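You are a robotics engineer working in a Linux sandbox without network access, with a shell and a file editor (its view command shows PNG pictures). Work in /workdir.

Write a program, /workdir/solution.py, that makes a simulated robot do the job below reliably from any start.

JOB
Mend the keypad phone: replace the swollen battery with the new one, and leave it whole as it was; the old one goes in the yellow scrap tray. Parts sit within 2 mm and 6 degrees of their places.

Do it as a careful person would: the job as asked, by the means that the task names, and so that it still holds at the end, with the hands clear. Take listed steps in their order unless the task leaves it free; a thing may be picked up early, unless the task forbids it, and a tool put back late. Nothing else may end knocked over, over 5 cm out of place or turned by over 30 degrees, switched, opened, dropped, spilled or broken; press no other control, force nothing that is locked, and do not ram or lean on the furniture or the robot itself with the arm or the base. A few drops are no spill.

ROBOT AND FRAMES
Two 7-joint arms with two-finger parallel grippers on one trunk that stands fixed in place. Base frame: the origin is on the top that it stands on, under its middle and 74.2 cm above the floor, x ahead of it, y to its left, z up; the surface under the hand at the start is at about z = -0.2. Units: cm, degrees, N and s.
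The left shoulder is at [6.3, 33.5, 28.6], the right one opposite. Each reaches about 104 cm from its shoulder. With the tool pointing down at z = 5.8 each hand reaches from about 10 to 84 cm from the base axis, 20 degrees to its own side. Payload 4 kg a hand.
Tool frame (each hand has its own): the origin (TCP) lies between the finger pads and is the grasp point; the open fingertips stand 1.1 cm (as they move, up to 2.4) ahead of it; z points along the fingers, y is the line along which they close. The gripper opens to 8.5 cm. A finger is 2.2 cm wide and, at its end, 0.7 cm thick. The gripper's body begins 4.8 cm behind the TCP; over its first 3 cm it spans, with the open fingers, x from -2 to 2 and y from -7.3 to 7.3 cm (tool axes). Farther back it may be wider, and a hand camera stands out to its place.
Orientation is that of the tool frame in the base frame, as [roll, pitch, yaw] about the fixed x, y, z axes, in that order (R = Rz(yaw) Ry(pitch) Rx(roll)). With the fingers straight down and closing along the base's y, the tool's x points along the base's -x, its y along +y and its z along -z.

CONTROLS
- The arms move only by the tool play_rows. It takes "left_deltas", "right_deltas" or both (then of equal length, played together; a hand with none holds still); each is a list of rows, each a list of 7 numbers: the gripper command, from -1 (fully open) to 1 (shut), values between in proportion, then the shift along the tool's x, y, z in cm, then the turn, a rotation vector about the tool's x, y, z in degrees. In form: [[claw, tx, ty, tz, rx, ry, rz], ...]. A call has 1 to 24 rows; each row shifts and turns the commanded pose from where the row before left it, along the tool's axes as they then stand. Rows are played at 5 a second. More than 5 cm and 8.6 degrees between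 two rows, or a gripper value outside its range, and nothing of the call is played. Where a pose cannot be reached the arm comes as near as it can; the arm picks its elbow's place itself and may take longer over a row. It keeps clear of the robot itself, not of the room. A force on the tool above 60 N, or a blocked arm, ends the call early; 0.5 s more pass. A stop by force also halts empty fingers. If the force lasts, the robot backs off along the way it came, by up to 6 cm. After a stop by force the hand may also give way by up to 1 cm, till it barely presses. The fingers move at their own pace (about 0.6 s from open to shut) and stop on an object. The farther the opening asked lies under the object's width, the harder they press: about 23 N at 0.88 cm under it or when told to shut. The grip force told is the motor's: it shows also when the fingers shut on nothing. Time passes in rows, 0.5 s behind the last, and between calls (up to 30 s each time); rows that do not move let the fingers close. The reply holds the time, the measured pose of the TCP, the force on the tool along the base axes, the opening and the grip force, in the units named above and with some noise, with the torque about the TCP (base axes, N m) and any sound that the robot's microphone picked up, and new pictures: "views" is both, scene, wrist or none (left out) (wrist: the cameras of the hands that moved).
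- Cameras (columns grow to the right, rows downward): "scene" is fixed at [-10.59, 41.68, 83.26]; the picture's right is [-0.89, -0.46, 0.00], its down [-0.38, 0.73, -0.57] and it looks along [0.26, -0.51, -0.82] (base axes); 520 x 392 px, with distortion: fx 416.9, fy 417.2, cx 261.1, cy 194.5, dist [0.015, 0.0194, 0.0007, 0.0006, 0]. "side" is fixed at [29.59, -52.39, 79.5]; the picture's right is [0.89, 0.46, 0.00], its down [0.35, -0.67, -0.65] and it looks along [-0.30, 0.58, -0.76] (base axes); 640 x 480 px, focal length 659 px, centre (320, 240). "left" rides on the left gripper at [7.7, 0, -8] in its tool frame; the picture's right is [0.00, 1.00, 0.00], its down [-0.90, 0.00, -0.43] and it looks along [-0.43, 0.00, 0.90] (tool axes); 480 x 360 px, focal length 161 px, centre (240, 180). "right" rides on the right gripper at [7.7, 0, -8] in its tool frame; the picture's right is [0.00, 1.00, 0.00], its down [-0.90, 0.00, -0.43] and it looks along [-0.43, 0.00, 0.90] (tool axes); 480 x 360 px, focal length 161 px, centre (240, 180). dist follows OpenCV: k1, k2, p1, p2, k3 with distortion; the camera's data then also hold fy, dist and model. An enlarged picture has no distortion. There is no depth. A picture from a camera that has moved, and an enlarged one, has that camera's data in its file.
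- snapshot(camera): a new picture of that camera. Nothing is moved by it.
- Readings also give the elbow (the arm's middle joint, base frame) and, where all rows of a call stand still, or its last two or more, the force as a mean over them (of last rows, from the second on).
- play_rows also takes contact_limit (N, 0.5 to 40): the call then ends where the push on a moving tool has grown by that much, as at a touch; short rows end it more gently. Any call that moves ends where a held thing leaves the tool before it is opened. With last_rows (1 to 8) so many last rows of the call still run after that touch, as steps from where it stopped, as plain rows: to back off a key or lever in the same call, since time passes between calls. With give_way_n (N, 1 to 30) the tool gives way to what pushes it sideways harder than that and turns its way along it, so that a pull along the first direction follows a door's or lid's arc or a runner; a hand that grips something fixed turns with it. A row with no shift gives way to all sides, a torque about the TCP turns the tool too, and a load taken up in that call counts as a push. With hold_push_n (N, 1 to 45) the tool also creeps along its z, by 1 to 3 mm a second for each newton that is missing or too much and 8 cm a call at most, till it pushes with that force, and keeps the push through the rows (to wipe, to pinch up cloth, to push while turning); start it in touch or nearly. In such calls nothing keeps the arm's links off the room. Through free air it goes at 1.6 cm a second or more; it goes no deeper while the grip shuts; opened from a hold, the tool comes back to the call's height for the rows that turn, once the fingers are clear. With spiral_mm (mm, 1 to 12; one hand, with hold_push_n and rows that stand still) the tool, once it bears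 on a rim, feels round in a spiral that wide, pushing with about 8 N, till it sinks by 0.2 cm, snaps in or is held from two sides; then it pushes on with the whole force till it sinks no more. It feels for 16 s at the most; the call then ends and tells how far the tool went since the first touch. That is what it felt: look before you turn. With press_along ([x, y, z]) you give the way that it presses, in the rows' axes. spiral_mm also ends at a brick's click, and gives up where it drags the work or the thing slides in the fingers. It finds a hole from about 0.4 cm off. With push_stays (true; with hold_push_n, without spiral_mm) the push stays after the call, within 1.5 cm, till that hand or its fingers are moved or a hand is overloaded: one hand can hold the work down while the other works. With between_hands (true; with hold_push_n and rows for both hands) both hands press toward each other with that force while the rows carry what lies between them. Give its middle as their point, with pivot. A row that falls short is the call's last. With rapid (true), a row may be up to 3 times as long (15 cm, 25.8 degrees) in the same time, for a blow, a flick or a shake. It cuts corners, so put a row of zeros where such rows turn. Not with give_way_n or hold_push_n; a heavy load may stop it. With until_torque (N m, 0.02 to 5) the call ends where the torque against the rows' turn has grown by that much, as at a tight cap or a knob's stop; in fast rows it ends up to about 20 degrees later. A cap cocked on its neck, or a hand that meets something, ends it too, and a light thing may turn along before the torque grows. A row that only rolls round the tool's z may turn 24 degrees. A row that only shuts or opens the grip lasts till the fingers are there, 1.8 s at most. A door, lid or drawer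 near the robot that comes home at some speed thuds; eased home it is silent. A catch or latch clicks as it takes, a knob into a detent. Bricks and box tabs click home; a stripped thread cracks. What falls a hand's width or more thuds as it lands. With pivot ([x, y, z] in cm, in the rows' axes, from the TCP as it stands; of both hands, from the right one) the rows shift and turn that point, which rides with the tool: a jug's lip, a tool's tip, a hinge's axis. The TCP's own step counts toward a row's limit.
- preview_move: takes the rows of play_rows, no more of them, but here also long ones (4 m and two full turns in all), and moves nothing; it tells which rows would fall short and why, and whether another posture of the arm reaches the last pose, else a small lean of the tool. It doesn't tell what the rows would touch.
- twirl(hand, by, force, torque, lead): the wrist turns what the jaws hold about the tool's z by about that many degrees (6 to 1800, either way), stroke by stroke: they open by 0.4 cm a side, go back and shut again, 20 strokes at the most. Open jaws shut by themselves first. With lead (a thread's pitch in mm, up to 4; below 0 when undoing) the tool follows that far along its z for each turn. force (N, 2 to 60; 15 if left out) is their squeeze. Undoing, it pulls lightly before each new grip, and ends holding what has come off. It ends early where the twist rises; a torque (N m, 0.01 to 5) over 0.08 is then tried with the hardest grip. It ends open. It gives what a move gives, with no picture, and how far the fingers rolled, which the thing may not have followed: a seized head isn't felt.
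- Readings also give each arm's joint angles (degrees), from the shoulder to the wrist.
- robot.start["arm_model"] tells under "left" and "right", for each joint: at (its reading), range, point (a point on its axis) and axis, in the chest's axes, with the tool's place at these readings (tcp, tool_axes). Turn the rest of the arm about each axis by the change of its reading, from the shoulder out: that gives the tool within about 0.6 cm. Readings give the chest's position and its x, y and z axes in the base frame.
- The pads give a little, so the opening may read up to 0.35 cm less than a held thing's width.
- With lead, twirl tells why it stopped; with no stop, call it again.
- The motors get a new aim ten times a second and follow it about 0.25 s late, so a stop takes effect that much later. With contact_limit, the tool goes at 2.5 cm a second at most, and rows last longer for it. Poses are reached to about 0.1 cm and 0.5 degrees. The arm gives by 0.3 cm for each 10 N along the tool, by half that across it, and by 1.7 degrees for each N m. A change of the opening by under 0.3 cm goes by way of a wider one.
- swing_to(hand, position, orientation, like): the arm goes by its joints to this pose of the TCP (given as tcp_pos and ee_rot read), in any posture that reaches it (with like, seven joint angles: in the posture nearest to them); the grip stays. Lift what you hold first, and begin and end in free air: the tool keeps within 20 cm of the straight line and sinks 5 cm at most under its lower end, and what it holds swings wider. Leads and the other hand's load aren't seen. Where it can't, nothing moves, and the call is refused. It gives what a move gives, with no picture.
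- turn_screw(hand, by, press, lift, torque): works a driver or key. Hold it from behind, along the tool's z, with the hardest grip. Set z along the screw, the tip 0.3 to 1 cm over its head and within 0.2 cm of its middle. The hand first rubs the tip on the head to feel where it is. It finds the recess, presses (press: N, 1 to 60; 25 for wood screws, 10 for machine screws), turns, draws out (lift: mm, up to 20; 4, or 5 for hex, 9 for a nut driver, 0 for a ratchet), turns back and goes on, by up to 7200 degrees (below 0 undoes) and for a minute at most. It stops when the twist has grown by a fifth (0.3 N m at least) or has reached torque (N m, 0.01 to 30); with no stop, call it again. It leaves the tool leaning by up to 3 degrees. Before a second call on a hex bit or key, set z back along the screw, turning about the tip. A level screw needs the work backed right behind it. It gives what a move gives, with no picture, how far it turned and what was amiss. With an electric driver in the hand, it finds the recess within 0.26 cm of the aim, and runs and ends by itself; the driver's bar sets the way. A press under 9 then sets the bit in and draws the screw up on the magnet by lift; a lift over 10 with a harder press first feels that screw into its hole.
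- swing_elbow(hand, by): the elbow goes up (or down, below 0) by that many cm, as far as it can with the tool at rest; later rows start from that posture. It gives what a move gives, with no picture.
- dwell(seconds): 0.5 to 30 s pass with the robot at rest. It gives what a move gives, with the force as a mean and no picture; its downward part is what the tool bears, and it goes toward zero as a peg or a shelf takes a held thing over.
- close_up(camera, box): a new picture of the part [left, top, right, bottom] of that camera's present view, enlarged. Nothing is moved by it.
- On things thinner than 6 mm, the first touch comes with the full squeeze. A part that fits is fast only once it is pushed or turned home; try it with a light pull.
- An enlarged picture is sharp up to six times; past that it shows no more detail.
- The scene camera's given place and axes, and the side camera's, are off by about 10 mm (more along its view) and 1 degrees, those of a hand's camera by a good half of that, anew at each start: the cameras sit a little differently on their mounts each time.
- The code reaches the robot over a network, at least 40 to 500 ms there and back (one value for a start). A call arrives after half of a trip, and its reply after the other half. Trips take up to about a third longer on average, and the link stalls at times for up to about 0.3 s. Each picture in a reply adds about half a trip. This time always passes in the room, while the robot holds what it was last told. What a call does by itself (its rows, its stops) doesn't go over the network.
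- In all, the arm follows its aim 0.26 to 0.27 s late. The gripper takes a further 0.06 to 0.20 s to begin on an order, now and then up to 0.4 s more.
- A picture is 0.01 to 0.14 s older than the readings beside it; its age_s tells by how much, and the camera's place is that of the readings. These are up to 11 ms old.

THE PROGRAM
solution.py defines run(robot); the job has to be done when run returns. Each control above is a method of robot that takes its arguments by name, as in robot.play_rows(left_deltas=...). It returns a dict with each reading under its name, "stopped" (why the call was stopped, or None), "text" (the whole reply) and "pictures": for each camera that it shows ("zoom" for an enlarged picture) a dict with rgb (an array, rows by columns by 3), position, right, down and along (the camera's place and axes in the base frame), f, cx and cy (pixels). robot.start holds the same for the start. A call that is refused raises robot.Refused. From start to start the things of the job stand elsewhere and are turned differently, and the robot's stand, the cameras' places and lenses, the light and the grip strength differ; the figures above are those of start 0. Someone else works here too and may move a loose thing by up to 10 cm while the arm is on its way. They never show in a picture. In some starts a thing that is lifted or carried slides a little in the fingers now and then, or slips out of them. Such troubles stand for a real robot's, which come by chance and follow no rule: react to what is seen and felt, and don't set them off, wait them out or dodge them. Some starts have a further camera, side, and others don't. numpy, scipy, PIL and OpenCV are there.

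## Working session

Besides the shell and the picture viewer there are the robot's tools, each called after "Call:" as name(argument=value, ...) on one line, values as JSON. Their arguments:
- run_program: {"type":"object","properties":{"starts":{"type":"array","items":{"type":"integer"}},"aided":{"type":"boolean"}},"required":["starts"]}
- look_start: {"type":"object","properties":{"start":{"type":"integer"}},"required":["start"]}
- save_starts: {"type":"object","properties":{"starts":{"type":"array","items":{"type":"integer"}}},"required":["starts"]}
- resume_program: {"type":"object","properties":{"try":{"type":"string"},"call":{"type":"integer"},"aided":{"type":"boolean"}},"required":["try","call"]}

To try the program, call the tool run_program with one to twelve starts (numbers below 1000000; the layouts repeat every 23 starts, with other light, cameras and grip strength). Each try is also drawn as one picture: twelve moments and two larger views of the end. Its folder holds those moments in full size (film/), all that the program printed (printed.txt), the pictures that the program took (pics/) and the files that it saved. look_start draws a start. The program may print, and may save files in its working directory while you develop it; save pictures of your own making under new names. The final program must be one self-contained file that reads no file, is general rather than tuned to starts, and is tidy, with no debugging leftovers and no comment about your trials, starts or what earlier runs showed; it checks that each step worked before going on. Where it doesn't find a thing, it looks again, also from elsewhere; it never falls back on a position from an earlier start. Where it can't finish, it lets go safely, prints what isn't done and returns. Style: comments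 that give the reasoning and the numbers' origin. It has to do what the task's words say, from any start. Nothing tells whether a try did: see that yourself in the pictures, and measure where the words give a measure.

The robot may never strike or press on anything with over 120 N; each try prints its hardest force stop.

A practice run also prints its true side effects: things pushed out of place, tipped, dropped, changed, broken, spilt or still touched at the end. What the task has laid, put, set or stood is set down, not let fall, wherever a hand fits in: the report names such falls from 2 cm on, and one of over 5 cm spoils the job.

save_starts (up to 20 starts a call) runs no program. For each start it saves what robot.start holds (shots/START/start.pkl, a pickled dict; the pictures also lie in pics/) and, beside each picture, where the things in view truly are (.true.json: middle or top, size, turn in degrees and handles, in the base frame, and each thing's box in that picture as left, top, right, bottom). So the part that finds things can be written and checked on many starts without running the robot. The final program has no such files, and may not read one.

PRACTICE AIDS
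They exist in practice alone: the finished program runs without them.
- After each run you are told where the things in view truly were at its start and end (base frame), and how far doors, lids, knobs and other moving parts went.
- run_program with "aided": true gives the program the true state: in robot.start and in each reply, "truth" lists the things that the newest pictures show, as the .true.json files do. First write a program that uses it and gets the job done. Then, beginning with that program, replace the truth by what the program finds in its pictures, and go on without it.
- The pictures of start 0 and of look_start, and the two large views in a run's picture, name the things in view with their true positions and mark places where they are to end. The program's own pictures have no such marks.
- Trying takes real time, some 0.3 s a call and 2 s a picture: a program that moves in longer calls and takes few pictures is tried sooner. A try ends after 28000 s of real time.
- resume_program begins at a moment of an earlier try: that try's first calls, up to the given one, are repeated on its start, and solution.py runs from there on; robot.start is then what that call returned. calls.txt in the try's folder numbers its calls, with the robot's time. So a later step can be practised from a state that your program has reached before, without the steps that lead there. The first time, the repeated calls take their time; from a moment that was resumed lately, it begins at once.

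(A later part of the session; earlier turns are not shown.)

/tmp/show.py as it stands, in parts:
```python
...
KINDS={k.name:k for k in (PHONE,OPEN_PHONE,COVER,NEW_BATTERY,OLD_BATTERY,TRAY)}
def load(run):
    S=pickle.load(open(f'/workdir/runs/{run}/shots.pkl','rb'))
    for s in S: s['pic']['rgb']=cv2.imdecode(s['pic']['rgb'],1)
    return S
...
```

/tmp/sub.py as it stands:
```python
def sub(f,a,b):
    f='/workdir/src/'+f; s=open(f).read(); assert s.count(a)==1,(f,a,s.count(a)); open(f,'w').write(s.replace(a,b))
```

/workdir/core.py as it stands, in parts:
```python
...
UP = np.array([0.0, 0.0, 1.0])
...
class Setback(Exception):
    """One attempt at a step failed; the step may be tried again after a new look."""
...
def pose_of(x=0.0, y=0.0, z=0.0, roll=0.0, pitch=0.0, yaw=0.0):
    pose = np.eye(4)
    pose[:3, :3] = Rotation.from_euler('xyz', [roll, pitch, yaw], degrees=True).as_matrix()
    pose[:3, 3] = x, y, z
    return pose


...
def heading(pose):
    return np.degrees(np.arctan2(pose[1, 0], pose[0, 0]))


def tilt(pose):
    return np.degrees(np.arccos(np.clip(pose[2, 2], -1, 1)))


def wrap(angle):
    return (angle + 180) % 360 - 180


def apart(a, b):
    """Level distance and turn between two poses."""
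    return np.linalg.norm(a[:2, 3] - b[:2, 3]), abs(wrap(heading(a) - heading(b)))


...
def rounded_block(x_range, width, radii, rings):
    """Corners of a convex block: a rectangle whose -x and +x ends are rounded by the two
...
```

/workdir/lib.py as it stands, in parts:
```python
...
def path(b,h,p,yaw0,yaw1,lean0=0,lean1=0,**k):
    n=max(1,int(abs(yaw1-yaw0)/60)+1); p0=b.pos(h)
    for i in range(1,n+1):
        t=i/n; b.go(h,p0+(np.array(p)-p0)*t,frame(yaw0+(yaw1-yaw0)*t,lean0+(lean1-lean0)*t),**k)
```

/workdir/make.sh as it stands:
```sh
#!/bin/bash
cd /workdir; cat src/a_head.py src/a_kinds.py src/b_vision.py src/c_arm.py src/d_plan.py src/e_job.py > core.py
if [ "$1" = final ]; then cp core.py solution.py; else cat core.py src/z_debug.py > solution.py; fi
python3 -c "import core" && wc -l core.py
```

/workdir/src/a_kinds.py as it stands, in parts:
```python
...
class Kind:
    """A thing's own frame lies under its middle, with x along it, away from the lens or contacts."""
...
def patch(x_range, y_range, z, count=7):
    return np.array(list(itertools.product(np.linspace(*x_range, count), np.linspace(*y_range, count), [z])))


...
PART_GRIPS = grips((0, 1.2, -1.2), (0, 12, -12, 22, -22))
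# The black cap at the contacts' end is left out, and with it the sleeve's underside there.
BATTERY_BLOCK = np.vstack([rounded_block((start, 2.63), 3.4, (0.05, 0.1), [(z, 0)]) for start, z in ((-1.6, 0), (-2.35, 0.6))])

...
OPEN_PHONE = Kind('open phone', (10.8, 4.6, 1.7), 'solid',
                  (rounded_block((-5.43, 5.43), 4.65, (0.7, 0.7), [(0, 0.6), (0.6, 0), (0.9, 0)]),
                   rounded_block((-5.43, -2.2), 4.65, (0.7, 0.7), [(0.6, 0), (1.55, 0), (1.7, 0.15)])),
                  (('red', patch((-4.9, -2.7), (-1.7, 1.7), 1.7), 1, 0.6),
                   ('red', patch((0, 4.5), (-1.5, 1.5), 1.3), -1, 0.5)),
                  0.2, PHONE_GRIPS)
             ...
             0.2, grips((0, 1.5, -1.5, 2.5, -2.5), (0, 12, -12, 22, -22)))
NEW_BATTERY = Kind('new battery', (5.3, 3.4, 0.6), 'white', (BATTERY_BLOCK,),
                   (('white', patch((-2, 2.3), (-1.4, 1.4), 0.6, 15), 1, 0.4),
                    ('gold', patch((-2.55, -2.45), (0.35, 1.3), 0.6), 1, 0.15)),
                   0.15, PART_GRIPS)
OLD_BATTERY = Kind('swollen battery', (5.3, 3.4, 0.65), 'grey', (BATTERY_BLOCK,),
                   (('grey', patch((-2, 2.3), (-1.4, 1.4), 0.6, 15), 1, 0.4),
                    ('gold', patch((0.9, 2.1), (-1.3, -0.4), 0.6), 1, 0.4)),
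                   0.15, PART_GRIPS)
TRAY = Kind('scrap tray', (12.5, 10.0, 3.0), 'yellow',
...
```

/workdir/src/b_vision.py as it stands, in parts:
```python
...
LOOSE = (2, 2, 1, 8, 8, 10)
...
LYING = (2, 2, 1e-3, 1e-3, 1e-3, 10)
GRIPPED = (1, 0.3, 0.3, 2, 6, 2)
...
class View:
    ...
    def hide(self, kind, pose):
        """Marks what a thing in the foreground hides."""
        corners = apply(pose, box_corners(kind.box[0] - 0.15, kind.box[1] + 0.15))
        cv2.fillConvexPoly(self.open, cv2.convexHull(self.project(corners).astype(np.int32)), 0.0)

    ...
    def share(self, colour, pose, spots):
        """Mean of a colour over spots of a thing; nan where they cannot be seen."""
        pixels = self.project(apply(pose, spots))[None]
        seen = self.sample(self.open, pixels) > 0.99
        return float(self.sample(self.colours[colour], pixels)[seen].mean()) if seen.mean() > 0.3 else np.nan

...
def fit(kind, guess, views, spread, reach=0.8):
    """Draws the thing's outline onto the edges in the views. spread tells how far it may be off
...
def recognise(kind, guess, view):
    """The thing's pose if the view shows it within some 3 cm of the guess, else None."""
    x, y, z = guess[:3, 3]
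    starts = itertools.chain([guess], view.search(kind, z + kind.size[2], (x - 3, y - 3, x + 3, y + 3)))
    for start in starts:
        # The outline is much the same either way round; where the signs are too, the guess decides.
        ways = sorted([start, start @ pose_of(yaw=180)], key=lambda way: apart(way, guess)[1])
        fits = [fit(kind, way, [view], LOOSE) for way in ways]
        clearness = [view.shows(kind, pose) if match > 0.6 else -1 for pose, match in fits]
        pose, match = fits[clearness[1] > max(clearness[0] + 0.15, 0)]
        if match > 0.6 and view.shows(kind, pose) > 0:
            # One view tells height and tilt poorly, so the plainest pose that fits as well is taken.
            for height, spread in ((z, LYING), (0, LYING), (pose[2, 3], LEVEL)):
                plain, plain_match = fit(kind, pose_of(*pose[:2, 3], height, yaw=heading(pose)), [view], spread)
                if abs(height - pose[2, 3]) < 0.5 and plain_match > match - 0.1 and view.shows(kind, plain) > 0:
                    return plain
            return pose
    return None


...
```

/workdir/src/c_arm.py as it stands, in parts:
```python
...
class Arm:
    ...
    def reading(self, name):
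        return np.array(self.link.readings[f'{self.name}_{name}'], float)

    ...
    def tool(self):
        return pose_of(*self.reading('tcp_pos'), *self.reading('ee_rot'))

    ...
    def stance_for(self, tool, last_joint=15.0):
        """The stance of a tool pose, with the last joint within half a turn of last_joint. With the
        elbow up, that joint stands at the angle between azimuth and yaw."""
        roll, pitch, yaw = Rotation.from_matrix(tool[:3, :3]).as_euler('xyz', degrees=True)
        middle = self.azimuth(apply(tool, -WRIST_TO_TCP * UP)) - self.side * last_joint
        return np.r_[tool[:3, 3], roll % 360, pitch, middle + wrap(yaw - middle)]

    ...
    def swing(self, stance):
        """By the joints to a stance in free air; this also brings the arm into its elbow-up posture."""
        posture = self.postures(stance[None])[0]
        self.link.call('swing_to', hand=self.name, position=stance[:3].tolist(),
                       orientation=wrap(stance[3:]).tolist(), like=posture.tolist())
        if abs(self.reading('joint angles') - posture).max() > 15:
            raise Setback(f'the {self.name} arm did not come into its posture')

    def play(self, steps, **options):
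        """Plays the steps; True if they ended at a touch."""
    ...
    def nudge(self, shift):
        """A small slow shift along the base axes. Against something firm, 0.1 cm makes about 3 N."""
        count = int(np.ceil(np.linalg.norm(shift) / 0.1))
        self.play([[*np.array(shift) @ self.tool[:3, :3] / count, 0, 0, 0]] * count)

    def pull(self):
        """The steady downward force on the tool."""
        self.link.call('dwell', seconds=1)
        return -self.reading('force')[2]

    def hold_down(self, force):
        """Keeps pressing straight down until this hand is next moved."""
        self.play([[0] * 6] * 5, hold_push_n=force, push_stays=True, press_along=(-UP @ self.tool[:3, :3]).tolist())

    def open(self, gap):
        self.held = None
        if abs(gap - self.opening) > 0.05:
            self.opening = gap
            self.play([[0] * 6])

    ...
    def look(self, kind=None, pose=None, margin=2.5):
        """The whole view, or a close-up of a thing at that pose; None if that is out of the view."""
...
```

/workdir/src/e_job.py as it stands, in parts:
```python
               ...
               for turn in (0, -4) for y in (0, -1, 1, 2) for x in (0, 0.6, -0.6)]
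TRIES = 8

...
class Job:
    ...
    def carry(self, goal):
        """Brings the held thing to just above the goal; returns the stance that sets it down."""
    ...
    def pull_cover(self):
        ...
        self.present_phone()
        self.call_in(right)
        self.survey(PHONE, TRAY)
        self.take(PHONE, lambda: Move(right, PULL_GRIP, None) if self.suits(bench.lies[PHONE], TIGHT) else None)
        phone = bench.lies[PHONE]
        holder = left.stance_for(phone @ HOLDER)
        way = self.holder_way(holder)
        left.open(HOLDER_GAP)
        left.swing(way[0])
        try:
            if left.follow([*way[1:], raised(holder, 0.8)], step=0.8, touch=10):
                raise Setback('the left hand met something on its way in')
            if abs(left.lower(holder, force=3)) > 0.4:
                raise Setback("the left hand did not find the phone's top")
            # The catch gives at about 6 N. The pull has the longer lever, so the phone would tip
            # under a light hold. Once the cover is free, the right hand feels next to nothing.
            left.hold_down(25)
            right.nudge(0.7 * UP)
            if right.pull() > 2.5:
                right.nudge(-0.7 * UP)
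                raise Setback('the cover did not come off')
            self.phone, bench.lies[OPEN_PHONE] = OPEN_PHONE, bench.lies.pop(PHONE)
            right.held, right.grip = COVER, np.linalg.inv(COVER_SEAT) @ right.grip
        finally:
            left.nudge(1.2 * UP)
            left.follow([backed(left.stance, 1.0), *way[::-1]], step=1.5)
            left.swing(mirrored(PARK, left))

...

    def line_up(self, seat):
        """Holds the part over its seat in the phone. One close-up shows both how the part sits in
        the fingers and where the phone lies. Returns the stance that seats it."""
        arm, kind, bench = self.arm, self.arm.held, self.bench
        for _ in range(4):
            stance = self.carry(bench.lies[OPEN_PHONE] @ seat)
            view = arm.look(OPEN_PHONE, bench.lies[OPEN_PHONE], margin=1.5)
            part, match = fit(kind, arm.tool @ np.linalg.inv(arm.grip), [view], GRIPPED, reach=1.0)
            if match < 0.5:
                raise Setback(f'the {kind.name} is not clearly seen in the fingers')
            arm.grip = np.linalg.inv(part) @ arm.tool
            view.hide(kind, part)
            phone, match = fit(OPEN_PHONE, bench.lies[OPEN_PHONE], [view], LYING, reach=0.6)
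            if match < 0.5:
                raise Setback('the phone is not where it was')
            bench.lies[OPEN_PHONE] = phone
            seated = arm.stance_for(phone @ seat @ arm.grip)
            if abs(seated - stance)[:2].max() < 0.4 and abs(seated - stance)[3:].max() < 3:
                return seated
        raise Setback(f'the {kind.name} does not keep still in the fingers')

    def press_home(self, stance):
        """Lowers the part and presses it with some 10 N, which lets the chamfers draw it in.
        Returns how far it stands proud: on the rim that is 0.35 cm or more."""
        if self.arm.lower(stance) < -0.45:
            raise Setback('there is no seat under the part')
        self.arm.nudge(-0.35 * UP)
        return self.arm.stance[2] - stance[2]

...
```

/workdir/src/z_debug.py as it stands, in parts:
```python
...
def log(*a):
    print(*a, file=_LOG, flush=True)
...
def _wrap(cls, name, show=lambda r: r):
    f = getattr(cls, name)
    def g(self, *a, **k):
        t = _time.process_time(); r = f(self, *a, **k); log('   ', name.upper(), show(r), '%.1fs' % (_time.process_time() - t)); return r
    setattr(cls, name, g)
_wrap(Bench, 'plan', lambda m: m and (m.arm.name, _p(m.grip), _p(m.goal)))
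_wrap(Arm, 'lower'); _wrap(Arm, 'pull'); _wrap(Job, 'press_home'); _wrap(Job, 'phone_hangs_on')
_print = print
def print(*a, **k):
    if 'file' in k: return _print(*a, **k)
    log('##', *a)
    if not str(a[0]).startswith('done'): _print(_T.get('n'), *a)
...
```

```bash
cd /workdir; cat > /tmp/l.sh <<'E'
#!/bin/bash
# run from to
awk -v a=$2 -v b=$3 '/^  [0-9]+ /{n=$1} n>=a&&n<=b' /workdir/runs/$1/log.txt | sed -e 's/ hardest press.*//' -e 's/ play_//' -e 's/|J.*|ex/|ex/' -e 's/stopped in row \([0-9]*\) ([a-z]* hand):/\1/' | cut -c1-${4:-170}
E
chmod +x /tmp/l.sh; /tmp/l.sh 025_start46 72 82; echo ...; /tmp/l.sh 025_start49 76 216 | grep -v LOOK
```

```text
  72 173s l 18.12 -1.34 4.9 | -179.9 33.0 64.6 |F 0.0 |g 1.62 0.0 |ex 27 
  73 175s l 18.18 -1.35 4.54 | -179.9 32.9 64.5 |F -0.5 |g 1.62 0.1 |ex 27 
  74 177s l 18.26 -1.34 4.31 | -180.0 33.0 64.5 |F 1.0 |g 1.62 0.1 |ex 27 
  75 178s l 18.3 -1.3 4.31 | -179.9 32.9 64.6 |F 0.7 |g 1.62 0.0 |ex 28 3 touch
    LOWER -0.0019095208649124729 0.0s
  76 180s l 18.34 -1.36 4.3 | 179.8 33.3 64.3 |F 24.1 |g 1.62 0.6 |ex 28 
  77 183s r 15.11 -7.76 3.9 | -179.6 0.1 -115.9 |F 0.7 |g 4.61 31.0 |ex 15 7 the force on the tool passed its limit at 60 N (the readings are from after the stop) heard: 
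  78 186s l 18.37 -1.52 5.46 | 179.7 33.5 64.4 |F 0.2 |g 1.62 0.1 |ex 27 
  79 190s l 19.61 11.66 19.38 | -179.9 33.2 64.8 |F -0.5 |g 1.62 0.0 |ex 9 
  80 194s l swing 28.02 34.98 27.03 | -179.9 -0.1 0.2 |F 0.3 |g 1.62 0.1 |ex -1 
## the right arm was stopped: 7 the force on the tool passed its limit at 60 N (the readings are from after the stop); the commanded pose is now the measured one
  81 195s r 15.12 -7.69 3.66 | -179.6 0.1 -115.9 |F 0.6 |g 4.61 30.8 |ex 15 
  82 197s r 15.09 -7.83 3.27 | -179.6 0.0 -115.9 |F 2.0 |g 4.61 31.5 |ex 15  heard: snap
...
  76 156s l 18.43 -0.92 4.31 | 179.5 33.3 64.7 |F 27.1 |g 1.67 0.6 |ex 28 
  77 159s r 15.27 -7.53 4.08 | 179.5 -0.2 -114.5 |F -0.6 |g 4.63 36.7 |ex 17  heard: pop
  78 160s r dwell 15.27 -7.53 4.07 | 179.5 -0.2 -114.5 |F 0.1 |g 4.63 36.6 |ex 17 stopped (left hand): the force on the tool passed its limit at 60 N (the readings are fr
    PULL -0.1 0.0s
  79 164s l 18.36 -1.07 5.58 | 179.1 33.3 64.6 |F 0.8 |g 1.63 0.1 |ex 27 
  80 168s l 19.75 11.96 19.33 | -179.9 33.1 65.2 |F 0.0 |g 1.61 0.1 |ex 9 
  81 171s l swing 28.0 34.99 26.99 | 180.0 -0.1 0.0 |F 0.1 |g 1.61 0.0 |ex 0 
  82 175s r 15.26 -7.51 4.75 | 179.5 -0.2 -114.5 |F -0.8 |g 4.6 35.8 |ex 17 
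  83 179s r 15.37 6.02 4.65 | 179.4 -0.3 -114.5 |F 0.0 |g 4.6 37.0 |ex 18 
  84 182s r 15.61 5.83 3.3 | 179.5 -0.3 -114.5 |F -0.2 |g 4.6 36.6 |ex 18 
  85 184s r 15.5 5.92 3.07 | 179.5 -0.2 -114.5 |F 0.1 |g 4.6 36.0 |ex 18 
  86 185s r 15.46 5.89 2.69 | 179.4 -0.2 -114.5 |F 0.4 |g 4.6 36.3 |ex 18 
  87 186s r 15.43 5.92 2.48 | 179.4 -0.2 -114.5 |F 0.0 |g 4.6 36.6 |ex 18 
  88 188s r 15.44 5.95 2.41 | 179.4 -0.2 -114.5 |F -0.3 |g 4.6 36.9 |ex 18 3 touch
    LOWER -0.010005550448470402 0.0s
  89 190s r 15.44 5.95 2.4 | 179.4 -0.2 -114.5 |F 0.2 |g 5.52 0.1 |ex 18 
  90 192s r 15.35 5.93 8.21 | 179.4 -0.2 -114.5 |F -0.2 |g 5.52 0.1 |ex 18 
    SEE cover (15.95 7.46 -0.01 | 0.0 -0.0 -115.0) TRUE (16.1 7.3 0.0 | tilt 0 yaw -115.0) match 1.00 signs [1.]
## done: take the cover off
  92 195s r 17.03 -2.04 26.18 | 179.8 0.2 179.7 |F -0.2 |g 5.52 0.1 |ex 9 
    SEE scrap tray (9.40 18.68 0.18 | 0.0 0.0 64.3) TRUE (9.6 18.7 0.0 | tilt 0 yaw -116.0) match 0.76 signs [1.]
    SEE open phone (16.43 -4.50 0.00 | 0.0 -0.0 -115.4) TRUE (16.6 -4.6 0.0 | tilt 0 yaw -115.0) match 1.00 signs [0.96 0.28]
    SEE swollen battery (15.88 -5.90 0.90 | -0.0 0.0 -114.3) TRUE (16.0 -5.9 0.9 | tilt 0 yaw -115.0) match 1.00 signs [0.78 1.  ]
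    PLAN ('right', '(0.00 0.00 2.48 | 180.0 0.0 0.0)', '(9.40 18.68 0.40 | 0.0 0.0 -145.4)') 0.1s
  96 200s r 17.01 -2.02 26.13 | -180.0 0.1 179.9 |F -0.2 |g 4.54 0.0 |ex 9 
  97 203s r 15.74 -5.82 9.42 | -179.8 0.0 -115.4 |F 0.7 |g 4.54 0.0 |ex 15 
    SEE open phone (16.41 -4.55 0.00 | 0.0 0.0 -115.0) TRUE (16.6 -4.6 0.0 | tilt 0 yaw -115.0) match 1.00 signs [0.97 0.36]
    SEE swollen battery None TRUE (16.0 -5.9 0.9 | tilt 0 yaw -115.0) 
    SEE swollen battery None TRUE (16.0 -5.9 0.9 | tilt 0 yaw -115.0) 
  101 210s r 16.87 -2.14 26.02 | 179.7 0.0 179.8 |F 0.5 |g 4.54 0.0 |ex 9 
    SEE swollen battery None  
    SEE swollen battery (15.88 -5.89 0.90 | -0.0 0.0 -114.3) TRUE (16.0 -5.9 0.9 | tilt 0 yaw -115.0) match 1.00 signs [0.79 1.  ]
    PLAN ('right', '(0.00 0.00 2.48 | 180.0 0.0 0.0)', '(9.40 18.68 0.40 | 0.0 0.0 -144.3)') 0.2s
  105 217s r 16.02 -5.81 9.19 | -180.0 -0.2 -114.0 |F 0.3 |g 4.54 0.0 |ex 15 
    SEE open phone (16.43 -4.56 0.00 | -0.0 0.0 -115.0) TRUE (16.6 -4.6 0.0 | tilt 0 yaw -115.0) match 0.99 signs [0.97 0.36]
    SEE swollen battery None TRUE (16.0 -5.9 0.9 | tilt 0 yaw -115.0) 
    SEE swollen battery None TRUE (16.0 -5.9 0.9 | tilt 0 yaw -115.0) 
  109 224s r 16.94 -2.0 26.17 | -179.9 0.0 -180.0 |F -0.3 |g 4.54 0.0 |ex 8 
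    SEE swollen battery None  
    SEE swollen battery (15.88 -5.89 0.90 | -0.0 0.0 -114.4) TRUE (16.0 -5.9 0.9 | tilt 0 yaw -115.0) match 1.00 signs [0.78 1.  ]
    PLAN ('right', '(0.00 0.00 2.48 | 180.0 0.0 0.0)', '(9.40 18.68 0.40 | 0.0 0.0 -144.4)') 0.2s
  113 232s r 15.87 -5.96 9.23 | -179.8 -0.1 -114.4 |F 0.0 |g 4.54 0.0 |ex 15 
    SEE open phone (16.43 -4.55 0.00 | -0.0 0.0 -115.0) TRUE (16.6 -4.6 0.0 | tilt 0 yaw -115.0) match 0.99 signs [0.97 0.35]
    SEE swollen battery None TRUE (16.0 -5.9 0.9 | tilt 0 yaw -115.0) 
    SEE swollen battery None TRUE (16.0 -5.9 0.9 | tilt 0 yaw -115.0) 
  117 239s r 17.06 -2.0 26.26 | 179.6 0.1 179.9 |F -0.5 |g 4.54 0.0 |ex 8 
    SEE swollen battery None  
    SEE swollen battery (15.89 -5.88 0.90 | -0.0 0.0 -114.3) TRUE (16.0 -5.9 0.9 | tilt 0 yaw -115.0) match 1.00 signs [0.78 1.  ]
    PLAN ('right', '(0.00 0.00 2.48 | 180.0 0.0 0.0)', '(9.40 18.68 0.40 | 0.0 0.0 -144.3)') 0.1s
  121 245s r 16.05 -5.87 9.19 | 179.9 -0.1 -114.0 |F 0.3 |g 4.54 0.0 |ex 16 
    SEE open phone (16.44 -4.56 0.00 | -0.0 0.0 -115.0) TRUE (16.6 -4.6 0.0 | tilt 0 yaw -115.0) match 0.99 signs [0.97 0.36]
    SEE swollen battery (15.92 -5.77 0.81 | -0.5 -5.0 -114.9) TRUE (16.0 -5.9 0.9 | tilt 0 yaw -115.0) match 1.00 signs [0.89 0.41]
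  124 250s r 15.76 -5.99 4.58 | 179.9 -0.2 -114.9 |F -0.3 |g 4.54 0.0 |ex 17 
  125 253s r 15.94 -5.87 3.49 | 179.9 -0.1 -114.9 |F 0.2 |g 4.54 0.1 |ex 17 
  126 254s r 15.76 -5.91 3.36 | -179.9 0.3 -115.4 |F -0.9 |g 4.54 0.0 |ex 16 
  127 255s r 15.77 -5.9 3.37 | -179.9 0.3 -115.4 |F 0.4 |g 3.4 35.8 |ex 16 
  128 257s r 15.8 -5.9 4.82 | -179.9 0.4 -115.5 |F -0.7 |g 3.4 35.8 |ex 16 
  129 263s r 11.76 14.6 6.16 | -179.5 0.2 -140.2 |F -0.2 |g 3.4 36.3 |ex 12 
  130 265s r 9.14 18.67 6.11 | -179.5 0.3 -145.1 |F -0.1 |g 3.4 36.0 |ex 10 
    SEE scrap tray (9.55 18.79 0.00 | -0.0 0.0 64.4) TRUE (9.6 18.7 0.0 | tilt 0 yaw -116.0) match 0.97 signs [1.]
  132 271s r 9.15 18.66 3.66 | -179.5 0.3 -145.0 |F -0.4 |g 3.4 36.0 |ex 10 
  133 272s r 9.18 18.68 3.49 | -180.0 0.1 -145.6 |F -0.4 |g 3.4 35.4 |ex 11 
  134 274s r 9.34 18.64 3.1 | -180.0 0.1 -145.6 |F 0.0 |g 3.4 34.9 |ex 11 
  135 275s r 9.37 18.68 2.87 | -180.0 0.2 -145.6 |F -0.4 |g 3.4 35.7 |ex 11 
  136 277s r 9.38 18.81 2.86 | 180.0 0.4 -145.3 |F 1.2 |g 3.4 35.6 |ex 10 3 touch
    LOWER 0.00014740647415845132 0.0s
  137 278s r 9.3 18.72 2.87 | 179.9 0.5 -145.3 |F -1.5 |g 4.25 0.0 |ex 10 
  138 280s r 9.38 18.7 8.88 | 179.9 0.5 -145.4 |F 0.8 |g 4.25 0.0 |ex 10 
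    SEE swollen battery (9.42 18.99 0.40 | -0.0 0.0 -145.6) TRUE (9.4 18.8 0.4 | tilt 0 yaw -145.0) match 0.88 signs [0.81 1.  ]
    SEE scrap tray (9.52 18.82 0.00 | 0.0 0.0 64.3) TRUE (9.6 18.7 0.0 | tilt 0 yaw -116.0) match 0.95 signs [0.84]
## done: put the swollen battery in the tray
  141 285s r 19.99 -1.82 22.1 | 179.9 0.1 -179.8 |F 0.2 |g 4.25 0.0 |ex 9 
  142 291s r swing 28.0 -34.97 26.96 | 180.0 -0.1 0.0 |F -0.3 |g 4.25 0.1 |ex -1 
  143 293s l 27.99 34.98 26.99 | 180.0 -0.1 0.0 |F -0.7 |g 8.5 0.1 |ex 0 
  144 299s l swing 16.95 1.97 25.97 | -180.0 0.2 -180.0 |F 0.4 |g 8.5 0.1 |ex 8 
  145 300s l 17.04 2.08 26.05 | -180.0 0.2 -179.9 |F 0.1 |g 8.5 0.0 |ex 8 
    SEE open phone (16.34 -4.57 0.00 | 0.0 -0.0 -116.0) TRUE (16.5 -4.5 0.0 | tilt 0 yaw -115.0) match 1.00 signs [0.96 0.32]
    SEE new battery (12.39 -17.20 1.06 | -0.0 0.0 -89.9) TRUE (12.5 -17.0 1.2 | tilt 0 yaw -90.0) match 1.00 signs [0.98 0.96]
    PLAN ('left', '(0.00 0.00 2.48 | 180.0 0.0 0.0)', '(15.70 -5.87 0.90 | 0.0 -0.0 -116.0)') 0.1s
  148 304s l 17.05 2.08 26.03 | 179.7 -0.2 -179.9 |F -0.1 |g 4.51 0.0 |ex 8 
  149 307s l 12.46 -17.4 9.66 | -179.8 0.0 -90.0 |F 0.1 |g 4.51 0.1 |ex 6 
    SEE new battery (12.36 -17.06 1.21 | -0.2 -5.9 -89.9) TRUE (12.5 -17.0 1.2 | tilt 0 yaw -90.0) match 1.00 signs [0.98 0.8 ]
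  151 312s l 12.28 -16.62 4.89 | 179.7 -5.9 -90.1 |F 0.3 |g 4.51 0.0 |ex 7 
  152 315s l 12.37 -16.88 3.61 | 179.7 -5.9 -89.6 |F 0.4 |g 4.51 0.0 |ex 7 
  153 316s l 12.35 -16.87 3.62 | -179.9 -6.3 -89.6 |F 1.0 |g 3.39 35.0 |ex 7 
  154 318s l 12.34 -16.88 4.31 | -179.9 -6.3 -89.6 |F -0.8 |g 3.39 34.7 |ex 7 
  155 321s l 15.72 -5.87 4.89 | 179.6 0.1 -115.5 |F 0.1 |g 3.39 34.9 |ex 12 
    FIT new battery (15.66 -5.78 2.39 | -0.2 4.3 -115.9) from (15.73 -5.80 2.48 | -0.3 0.1 -115.8) TRUE (15.8 -5.7 2.1 | tilt 6 yaw -116.0) match 1.00 shows 0.36
    FIT open phone (16.31 -4.66 0.00 | 0.0 0.0 -115.2) from (16.34 -4.57 0.00 | 0.0 -0.0 -116.0) TRUE (16.5 -4.5 0.0 | tilt 0 yaw -115.0) match 0.75 shows -1.00
  157 323s l 15.71 -5.83 5.33 | 179.6 0.2 -115.5 |F -0.5 |g 3.39 35.4 |ex 11 
  158 325s l 15.85 -5.92 5.23 | 179.6 -4.5 -115.1 |F 0.0 |g 3.39 35.3 |ex 14 
    FIT new battery (15.74 -6.02 2.75 | -0.2 0.2 -115.4) from (15.70 -6.01 2.73 | -0.2 -0.3 -115.5) TRUE (15.8 -6.0 2.7 | tilt 2 yaw -116.0) match 1.00 shows 0.31
    FIT open phone (16.32 -4.63 0.00 | 0.0 0.0 -115.4) from (16.31 -4.66 0.00 | 0.0 0.0 -115.2) TRUE (16.5 -4.5 0.0 | tilt 0 yaw -115.0) match 0.74 shows -1.00
  160 328s l 15.81 -5.87 4.16 | 179.6 -4.4 -115.1 |F -0.2 |g 3.39 35.3 |ex 13 
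  161 330s l 15.76 -5.8 3.91 | -179.9 -4.6 -115.1 |F -0.3 |g 3.39 34.7 |ex 13 
  162 331s l 15.82 -5.87 3.58 | 179.9 -5.1 -115.1 |F -0.5 |g 3.39 35.3 |ex 13 
  163 332s l 15.79 -5.83 3.39 | 179.4 -5.0 -115.0 |F 1.7 |g 3.39 35.6 |ex 14 
  164 334s l 15.7 -5.81 3.4 | 179.5 -4.6 -115.1 |F 0.5 |g 3.39 34.5 |ex 13 3 touch
    LOWER 0.018722507995092563 0.0s
  165 336s l 15.8 -5.79 3.36 | 179.4 -5.0 -115.1 |F 5.8 |g 3.39 35.2 |ex 14 
    PRESS_HOME -0.021277492004907472 0.0s
  166 337s l 15.79 -5.78 3.39 | 179.6 -4.7 -115.0 |F 2.6 |g 3.39 35.4 |ex 14 
  167 338s l 15.78 -5.75 3.35 | 179.6 -4.7 -115.0 |F 0.1 |g 4.3 0.1 |ex 14 
  168 341s l 16.06 -5.35 9.31 | 179.6 -4.8 -115.0 |F -0.3 |g 4.3 0.0 |ex 12 
    SEE open phone (16.24 -4.63 0.00 | -0.0 0.0 -115.4) TRUE (16.4 -4.5 0.0 | tilt 0 yaw -116.0) match 1.00 signs [0.97 0.33]
    SEE new battery (15.63 -5.88 0.84 | -0.2 -5.4 -115.0) TRUE (15.7 -5.8 0.9 | tilt 0 yaw -115.0) match 1.00 signs [0.98 0.91]
## done: put the new battery in
  171 345s l 19.91 2.04 21.98 | -179.8 0.1 -115.2 |F 0.0 |g 4.3 0.2 |ex 9 
  172 349s l swing 27.96 35.01 26.95 | 179.7 -0.1 0.2 |F -0.2 |g 4.3 0.0 |ex -1 
  173 351s r 28.0 -34.97 26.95 | 180.0 -0.1 0.1 |F 0.0 |g 8.51 0.1 |ex -1 
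  174 357s r swing 16.96 -2.02 26.01 | -180.0 0.0 179.9 |F -0.5 |g 8.51 0.1 |ex 8 
  175 358s r 17.09 -1.96 25.93 | -180.0 0.0 179.8 |F 0.4 |g 8.51 0.1 |ex 8 
    SEE open phone (16.25 -4.45 0.00 | 0.0 -0.0 -115.9) TRUE (16.4 -4.5 0.0 | tilt 0 yaw -116.0) match 1.00 signs [0.96 0.32]
    SEE cover (15.94 7.43 -0.01 | -0.0 -0.0 -115.0) TRUE (16.1 7.3 0.0 | tilt 0 yaw -115.0) match 0.98 signs [1.]
    PLAN ('right', '(0.00 0.00 2.37 | 180.0 0.0 0.0)', '(15.55 -5.89 0.90 | 0.0 -0.0 -115.9)') 0.2s
  178 362s r 17.09 -1.96 25.93 | 180.0 0.0 -179.9 |F 0.5 |g 5.71 0.0 |ex 8 
  179 365s r 15.92 7.49 8.48 | -179.9 -0.2 -115.0 |F 0.0 |g 5.71 0.0 |ex 16 
    SEE cover (15.98 7.44 -0.01 | 0.0 -0.0 -115.0) TRUE (16.1 7.3 0.0 | tilt 0 yaw -115.0) match 1.00 signs [1.]
  181 369s r 15.94 7.45 3.7 | -179.9 -0.1 -115.2 |F -0.3 |g 5.71 0.1 |ex 16 
  182 371s r 15.92 7.44 2.32 | 179.9 0.2 -114.9 |F 0.4 |g 5.71 0.1 |ex 16 
  183 373s r 15.92 7.43 2.33 | 179.8 0.2 -114.9 |F -0.3 |g 4.63 35.7 |ex 16 
  184 375s r 15.98 7.37 4.65 | 179.8 0.2 -114.9 |F 0.1 |g 4.63 36.2 |ex 16 
  185 379s r 15.44 -5.96 4.55 | 179.9 0.3 -115.6 |F 0.2 |g 4.63 36.4 |ex 16 
    FIT cover (15.15 -6.28 2.31 | 0.0 3.4 -115.3) from (15.50 -5.96 2.22 | -0.0 0.1 -115.7) TRUE (15.4 -6.0 2.2 | tilt 0 yaw -116.0) match 0.52 shows 0.25
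    FIT open phone (16.32 -4.36 0.00 | 0.0 -0.0 -115.5) from (16.25 -4.45 0.00 | 0.0 -0.0 -115.9) TRUE (16.4 -4.5 0.0 | tilt 0 yaw -116.0) match 0.75 shows -1.00
  187 381s r 15.37 -5.9 5.16 | 179.9 0.3 -115.8 |F 0.4 |g 4.63 35.9 |ex 16 
  188 383s r 15.96 -5.46 4.51 | 179.6 -3.1 -115.7 |F 0.5 |g 4.63 36.2 |ex 18 
    FIT cover (15.37 -6.19 2.37 | -0.4 2.7 -114.4) from (15.60 -5.89 2.30 | -0.3 0.0 -115.4) TRUE (15.9 -5.6 1.9 | tilt 3 yaw -116.0) match 0.53 shows 0.18
    FIT open phone (16.31 -4.38 0.00 | 0.0 -0.0 -115.3) from (16.32 -4.36 0.00 | 0.0 -0.0 -115.5) TRUE (16.4 -4.5 0.0 | tilt 0 yaw -116.0) match 0.78 shows -1.00
  190 386s r 16.21 -5.26 4.08 | -179.8 -4.8 -116.2 |F 0.0 |g 4.63 36.0 |ex 19 6 touch
    LOWER 1.0795480721104838 0.0s
  191 388s r 16.16 -5.28 3.75 | -179.8 -4.8 -116.2 |F 0.1 |g 4.63 35.7 |ex 19 
    PRESS_HOME 0.7495480721104837 0.0s
  192 389s r 16.26 -5.21 4.5 | -179.8 -4.7 -116.2 |F 0.2 |g 4.63 36.2 |ex 19 
  193 390s r 16.12 -5.14 4.38 | 180.0 -5.8 -116.7 |F -0.2 |g 4.63 36.0 |ex 19 
    FIT cover (15.54 -5.90 2.33 | -0.2 0.8 -115.2) from (15.49 -5.96 2.28 | -0.0 0.0 -115.4) TRUE (16.0 -5.4 1.7 | tilt 6 yaw -117.0) match 0.52 shows 0.17
    FIT open phone (16.54 -4.22 0.00 | 0.0 0.0 -116.3) from (16.31 -4.38 0.00 | 0.0 -0.0 -115.3) TRUE (16.6 -4.4 0.0 | tilt 0 yaw -117.0) match 0.82 shows -1.00
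  195 393s r 16.29 -4.99 3.85 | 179.8 -6.5 -117.1 |F -0.3 |g 4.63 35.9 |ex 20 
  196 394s r 16.36 -4.94 3.78 | -179.8 -6.5 -117.7 |F 1.2 |g 4.63 35.9 |ex 19 3 touch
    LOWER 0.8382473500669598 0.0s
  197 396s r 16.26 -4.94 3.73 | -179.8 -6.1 -117.7 |F 6.7 |g 4.63 35.9 |ex 19 
    PRESS_HOME 0.78824735006696 0.0s
  198 397s r 16.29 -5.04 4.08 | -179.7 -6.6 -117.7 |F 0.5 |g 4.63 36.2 |ex 19 
  199 399s r 16.42 -4.96 4.43 | -179.7 -6.5 -117.6 |F -0.8 |g 4.63 35.6 |ex 20 
    FIT cover (15.85 -5.76 2.37 | -0.1 0.6 -115.9) from (15.83 -5.74 2.39 | 0.0 0.1 -116.0) TRUE (16.4 -5.1 1.6 | tilt 7 yaw -118.0) match 0.50 shows 0.17
    FIT open phone (16.75 -4.03 0.00 | 0.0 0.0 -117.1) from (16.54 -4.22 0.00 | 0.0 0.0 -116.3) TRUE (16.8 -4.2 0.0 | tilt 0 yaw -117.0) match 0.85 shows -1.00
  201 401s r 16.47 -4.71 3.79 | -179.7 -6.5 -118.6 |F 0.0 |g 4.63 36.2 |ex 20 
  202 403s r 16.45 -4.75 3.8 | -179.8 -6.8 -118.5 |F 1.1 |g 4.63 36.1 |ex 20 3 touch
    LOWER 0.8484766691240448 0.0s
  203 405s r 16.51 -4.72 3.66 | -179.6 -6.7 -118.6 |F 8.9 |g 4.63 36.4 |ex 20 
    PRESS_HOME 0.7084766691240452 0.0s
  204 406s r 16.51 -4.69 4.05 | -179.5 -7.3 -118.6 |F 0.0 |g 4.63 36.2 |ex 19 
  205 407s r 16.58 -4.75 4.48 | -179.6 -6.9 -119.1 |F -0.1 |g 4.63 36.3 |ex 20 
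    FIT cover (15.95 -5.50 2.42 | -0.2 0.8 -117.4) from (15.98 -5.55 2.43 | -0.0 0.2 -117.4) TRUE (16.5 -5.0 1.7 | tilt 6 yaw -119.0) match 0.53 shows 0.18
    FIT open phone (16.89 -3.82 0.00 | 0.0 0.0 -117.5) from (16.75 -4.03 0.00 | 0.0 0.0 -117.1) TRUE (17.0 -4.0 0.0 | tilt 0 yaw -118.0) match 0.82 shows -1.00
  207 410s r 16.72 -4.61 3.78 | -179.3 -7.4 -119.0 |F 0.0 |g 4.63 36.2 |ex 20 
  208 412s r 16.74 -4.58 3.74 | -179.3 -7.3 -119.1 |F 1.0 |g 4.63 36.5 |ex 20 3 touch
    LOWER 0.7880908513388647 0.0s
  209 413s r 16.76 -4.54 3.69 | -179.5 -7.2 -119.0 |F 7.7 |g 4.63 36.1 |ex 20 
    PRESS_HOME 0.7380908513388644 0.0s
  210 415s r 16.71 -4.6 4.06 | -179.5 -7.7 -119.0 |F -0.4 |g 4.63 35.7 |ex 20 
  211 416s r 16.73 -4.51 4.37 | -179.5 -7.7 -119.6 |F -0.2 |g 4.63 36.2 |ex 20 
    FIT cover (16.11 -5.34 2.35 | -0.2 -0.4 -118.0) from (16.08 -5.28 2.32 | -0.1 -0.0 -117.8) TRUE (16.6 -4.8 1.6 | tilt 7 yaw -120.0) match 0.51 shows 0.17
    FIT open phone (17.14 -3.73 0.00 | 0.0 0.0 -118.7) from (16.89 -3.82 0.00 | 0.0 0.0 -117.5) TRUE (17.2 -3.9 0.0 | tilt 0 yaw -119.0) match 0.85 shows -1.00
  213 419s r 16.89 -4.39 3.86 | -179.3 -7.3 -120.1 |F 1.1 |g 4.63 36.1 |ex 20 
  214 420s r 16.91 -4.37 3.71 | -179.3 -7.2 -120.1 |F 1.4 |g 4.63 35.9 |ex 20 3 touch
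    LOWER 0.7807872696858311 0.0s
  215 422s r 16.95 -4.41 3.66 | -179.5 -6.7 -119.9 |F 7.0 |g 4.63 36.2 |ex 20 
    PRESS_HOME 0.7307872696858313 0.0s
## the cover does not click
  216 424s r 16.9 -4.42 3.54 | -179.6 -7.0 -120.1 |F 0.5 |g 4.63 35.8 |ex 20 4 touch
    LOWER 1.500240522977466 0.0s
```

```bash
cd /workdir; grep -E "^  (99|139|150|156|169|186) LOOK" runs/025_start49/log.txt; python3 /tmp/show.py 025_start49 $(grep -E "^  (99|139|150|156|169|186) LOOK" runs/025_start49/log.txt | sed 's/.*#\([0-9]*\).*/\1/')
```

```text
  99 LOOK #30 swollen battery
  139 LOOK #50 swollen battery
  150 LOOK #54 new battery
  156 LOOK #55 open phone
  169 LOOK #57 open phone
  186 LOOK #62 open phone
```

View /tmp/m.png

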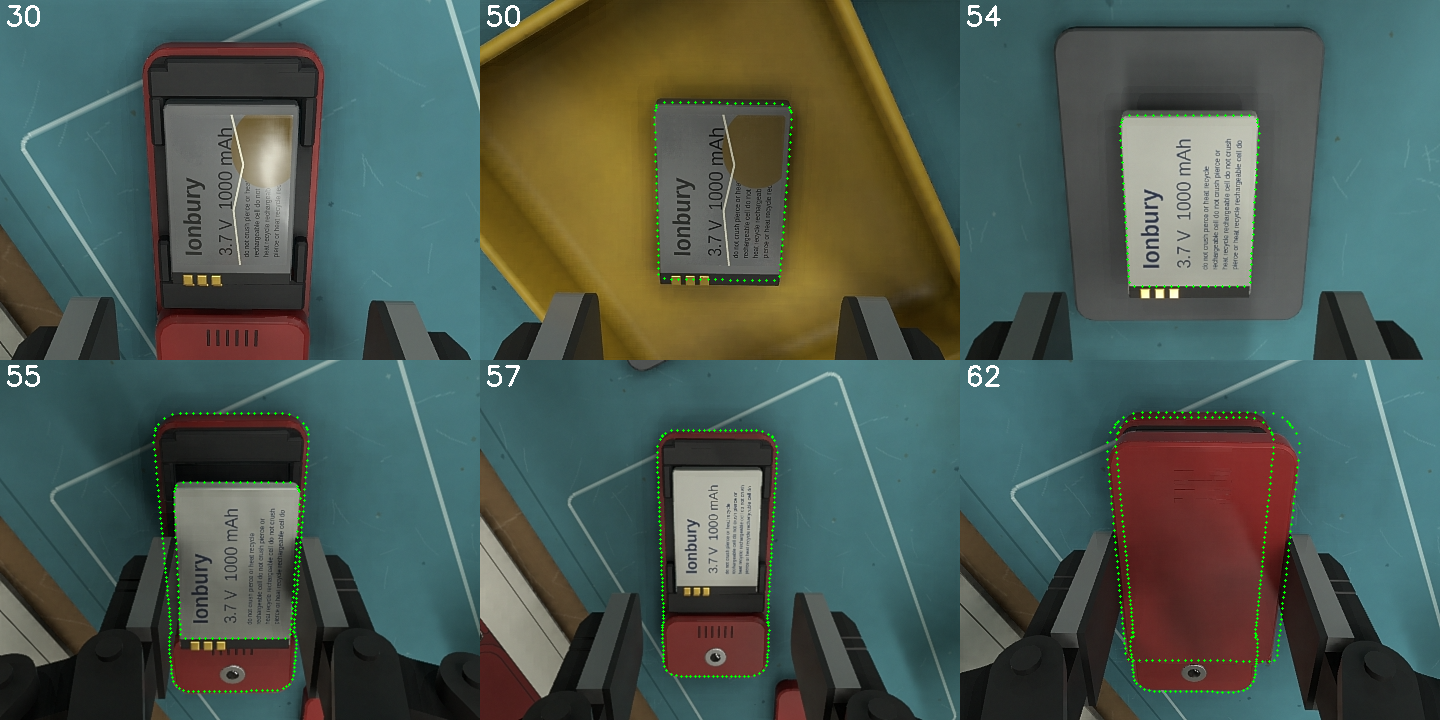

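```bash
cd /workdir; python3 - <<'E'
import sys; sys.path.insert(0,'/tmp')
from sub import sub
sub('a_kinds.py','''# The black cap at the contacts' end is left out, and with it the sleeve's underside there.
BATTERY_BLOCK = np.vstack([rounded_block((start, 2.63), 3.4, (0.05, 0.1), [(z, 0)]) for start, z in ((-1.6, 0), (-2.35, 0.6))])''',
'''# A battery is known by its label alone: its sides lie in shade and its contacts' end is black.
LABEL = rounded_block((-2.35, 2.6), 3.36, (0.05, 0.1), [(0.6, 0)])
CONTACTS = ('gold', patch((-2.55, -2.45), (0.35, 1.3), 0.6), 1, 0.15)
STAIN = patch((0.7, 2.2), (-1.4, -0.3), 0.6)''')
sub('a_kinds.py','''NEW_BATTERY = Kind('new battery', (5.3, 3.4, 0.6), 'white', (BATTERY_BLOCK,),
                   (('white', patch((-2, 2.3), (-1.4, 1.4), 0.6, 15), 1, 0.4),
                    ('gold', patch((-2.55, -2.45), (0.35, 1.3), 0.6), 1, 0.15)),
                   0.15, PART_GRIPS)
OLD_BATTERY = Kind('swollen battery', (5.3, 3.4, 0.65), 'grey', (BATTERY_BLOCK,),
                   (('grey', patch((-2, 2.3), (-1.4, 1.4), 0.6, 15), 1, 0.4),
                    ('gold', patch((0.9, 2.1), (-1.3, -0.4), 0.6), 1, 0.4)),
                   0.15, PART_GRIPS)''','''NEW_BATTERY = Kind('new battery', (5.3, 3.4, 0.6), 'white', (LABEL,),
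                   (('white', patch((-2, 2.3), (-1.4, 1.4), 0.6, 15), 1, 0.4), CONTACTS, ('gold', STAIN, -1, 0.15)),
                   0.15, PART_GRIPS)
OLD_BATTERY = Kind('swollen battery', (5.3, 3.4, 0.6), 'grey', (LABEL,),
                   (('grey', patch((-2, 2.3), (-1.4, 1.4), 0.6, 15), 1, 0.4), ('gold', STAIN, 1, 0.15)),
                   0.15, PART_GRIPS)''')
sub('b_vision.py','plain_match > match - 0.1 and','plain_match > min(match - 0.1, 0.75) and')
sub('c_arm.py','''        """Keeps pressing straight down until this hand is next moved."""
        self.play([[0] * 6] * 5, hold_push_n=force, push_stays=True, press_along=(-UP @ self.tool[:3, :3]).tolist())
''','''        """From a touch, bears straight down with about that force. Returns how far it aims below."""
        depth = 0.0
        while depth < 1.5 and (missing := force - self.reading('force')[2]) > 3:
            self.nudge(-missing / 40 * UP)
            depth += missing / 40
        return depth
''')
sub('e_job.py','''        left.swing(way[0])
        try:''','''        left.swing(way[0])
        depth = 0.0
        try:''')
sub('e_job.py','''            left.hold_down(25)
            right.nudge(0.7 * UP)
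            if right.pull() > 2.5:
                right.nudge(-0.7 * UP)''','''            depth = left.hold_down(25)
            right.nudge(0.6 * UP)
            if right.pull() > 2.5:
                right.nudge(-0.6 * UP)''')
sub('e_job.py','left.nudge(1.2 * UP)','left.nudge((depth + 0.2) * UP)')
s=open('src/e_job.py').read()
a=s.index('    def line_up'); b=s.index('    def press_home')
s=s[:a]+'''    def line_up(self, seat):
        """Holds the part over its seat in the phone and returns the stance that seats it. How it
        sits in the fingers is seen 2.5 cm short of there, where no red lies behind its edges."""
        arm, kind, bench = self.arm, self.arm.held, self.bench
        self.carry(bench.lies[OPEN_PHONE] @ seat @ pose_of(2.5))
        part = arm.tool @ np.linalg.inv(arm.grip)
        part, match = fit(kind, part, [arm.look(kind, part, margin=1.5)], GRIPPED, reach=1.0)
        if match < 0.6:
            raise Setback(f'the {kind.name} is not clearly seen in the fingers')
        arm.grip = np.linalg.inv(part) @ arm.tool
        self.carry(bench.lies[OPEN_PHONE] @ seat)
        view = arm.look(OPEN_PHONE, bench.lies[OPEN_PHONE], margin=1.5)
        view.hide(kind, arm.tool @ np.linalg.inv(arm.grip))
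        phone, match = fit(OPEN_PHONE, bench.lies[OPEN_PHONE], [view], LYING, reach=0.6)
        if match < 0.5:
            raise Setback('the phone is not where it was')
        bench.lies[OPEN_PHONE] = phone
        return arm.stance_for(phone @ seat @ arm.grip)

'''+s[b:]
open('src/e_job.py','w').write(s)
sub('z_debug.py',"_wrap(Arm, 'pull');","_wrap(Arm, 'pull'); _wrap(Arm, 'hold_down');")
E
sed -i 's/^TRIES = 8/TRIES = 3/' src/e_job.py; ./make.sh
cat > /tmp/ev.py <<'E'
# re-run recognise on logged shots, compare with truth
import sys,glob; sys.path.insert(0,'/tmp')
from show import *
np.set_printoptions(precision=2,suppress=True,linewidth=200)
N={'phone':'red keypad phone','open phone':'red keypad phone','cover':'battery cover','scrap tray':'yellow scrap tray'}
def tp(s,name):
    t=(s['truth'] or {}).get(N.get(name,name)); return None if t is None else pose_of(*t['centre'][:2],t['foot_top_z'][0],yaw=t['yaw'])
if __name__=='__main__':
  for run in sys.argv[2:]:
    for i,s in enumerate(load(run)):
        if s['kind'] in sys.argv[1].split(',') and s['held']!=s['kind'] and (t:=tp(s,s['kind'])) is not None and apart(t,s['pose'])[0]<3:
            k=KINDS[s['kind']]; v=view(s); p=recognise(k,s['pose'],v); q,m=fit(k,t,[v],LOOSE)
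            print(run[-7:],i,k.name[:7],'z%.0f'%s['tool'][2,3],None if p is None else ((np.linalg.inv(t)@p)[:3,3],round(tilt(p),1),round(wrap(heading(p)-heading(t)),1)),'| free',(np.linalg.inv(t)@q)[:3,3],round(tilt(q),1),round(m,2),np.array([v.share(c,q,sp) for c,sp,_,_ in k.signs]))
E
python3 /tmp/ev.py "new battery,swollen battery" 025_start49 025_start46 022_start48 | sed 's/np.float64//g;s/array//g'
```

```text
1250 core.py
start49 12 new bat z26 (([-0.2 , -0.18,  0.46]), (0.0), (0.1)) | free [-0.25 -0.18  0.59] 2.2 1.0 [0.98 0.98 0.  ]
start49 28 swollen z26 (([ 0.07, -0.17,  0.  ]), (0.0), (0.0)) | free [ 0.06 -0.12 -0.06] 3.6 1.0 [0.77 0.99]
start49 30 swollen z9 (([ 0.08, -0.16,  0.  ]), (0.0), (0.0)) | free [ 0.13 -0.16  0.11] 1.0 1.0 [0.9  0.47]
start49 31 swollen z9 (([ 0.07, -0.16,  0.  ]), (0.0), (0.0)) | free [ 0.13 -0.16  0.11] 1.0 1.0 [0.89 0.47]
start49 34 swollen z26 (([ 0.06, -0.18,  0.  ]), (0.0), (-0.0)) | free [ 0.06 -0.12 -0.07] 3.7 1.0 [0.77 0.99]
start49 36 swollen z9 (([ 0.07, -0.14,  0.  ]), (0.0), (0.1)) | free [ 0.14 -0.14  0.12] 1.1 1.0 [0.9  0.55]
start49 37 swollen z9 (([ 0.08, -0.13,  0.  ]), (0.0), (0.1)) | free [ 0.14 -0.14  0.13] 1.1 1.0 [0.9  0.55]
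start49 40 swollen z26 (([ 0.06, -0.17,  0.  ]), (0.0), (0.0)) | free [ 0.06 -0.13 -0.04] 3.9 1.0 [0.77 0.99]
start49 42 swollen z9 (([ 0.06, -0.14,  0.  ]), (0.0), (0.1)) | free [ 0.12 -0.14  0.12] 1.0 1.0 [0.91 0.47]
start49 43 swollen z9 (([ 0.06, -0.14,  0.  ]), (0.0), (0.0)) | free [ 0.12 -0.14  0.12] 1.0 1.0 [0.91 0.47]
start49 46 swollen z26 (([ 0.05, -0.16,  0.  ]), (0.0), (0.0)) | free [ 0.05 -0.12 -0.05] 3.7 1.0 [0.77 0.99]
start49 48 swollen z9 (([ 0.07, -0.13,  0.  ]), (0.0), (-0.0)) | free [ 0.12 -0.13  0.11] 0.9 1.0 [0.9  0.57]
start49 50 swollen z9 (([ 0.07, -0.15,  0.  ]), (0.0), (-0.4)) | free [ 0.06 -0.16 -0.01] 1.4 1.0 [0.8  0.97]
start49 53 new bat z26 (([-0.2 , -0.18,  0.51]), (0.0), (0.1)) | free [-0.24 -0.18  0.61] 2.2 1.0 [0.98 0.97 0.  ]
start49 54 new bat z10 (([ 0.12, -0.13, -0.14]), (0.0), (0.2)) | free [ 0.3  -0.14  0.23] 1.5 1.0 [0.96 0.79 0.  ]
start49 58 new bat z9 (([ 0.22, -0.03,  0.01]), (0.0), (-0.1)) | free [ 0.28 -0.03  0.16] 1.5 1.0 [0.97 0.91 0.  ]
start46 12 new bat z26 (([-0.22,  0.1 ,  0.34]), (0.0), (0.1)) | free [-0.28  0.1   0.47] 2.0 1.0 [0.97 0.89 0.  ]
start46 31 swollen z26 (([ 0.09,  0.07, -0.  ]), (0.0), (0.2)) | free [ 0.09  0.11 -0.05] 4.0 1.0 [0.77 0.99]
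start46 33 swollen z9 (([ 0.13,  0.1 , -0.  ]), (0.0), (0.2)) | free [0.19 0.1  0.14] 1.2 1.0 [0.87 0.59]
start46 35 swollen z9 (([0.1 , 0.06, 0.01]), (0.0), (-0.2)) | free [ 0.08  0.05 -0.04] 0.8 1.0 [0.79 0.74]
start46 38 new bat z26 (([-0.24,  0.14,  0.37]), (0.0), (0.0)) | free [-0.29  0.14  0.49] 2.1 1.0 [0.97 0.9  0.  ]
start46 39 new bat z9 (([-0.01,  0.18, -0.18]), (0.0), (0.3)) | free [0.16 0.15 0.2 ] 1.2 1.0 [0.97 0.65 0.  ]
start46 43 new bat z9 (([-0.02,  0.19, -0.03]), (0.0), (0.5)) | free [0.05 0.19 0.13] 1.2 1.0 [0.96 0.86 0.  ]
start48 12 new bat z26 (([-0.51, -0.05,  0.77]), (0.0), (0.1)) | free [-0.54 -0.06  0.86] 2.3 1.0 [0.99 1.   0.  ]
start48 13 new bat z26 (([-0.52, -0.06,  0.79]), (0.0), (0.1)) | free [-0.55 -0.06  0.88] 2.2 1.0 [0.99 1.   0.  ]
start48 15 new bat z26 (([-0.45, -0.05,  0.67]), (0.0), (0.1)) | free [-0.49 -0.05  0.78] 2.3 1.0 [0.99 1.   0.  ]
start48 17 new bat z20 (([-0.08, -0.  ,  0.28]), (0.0), (-0.0)) | free [-0.14 -0.    0.46] 3.7 1.0 [0.99 0.95 0.  ]
```

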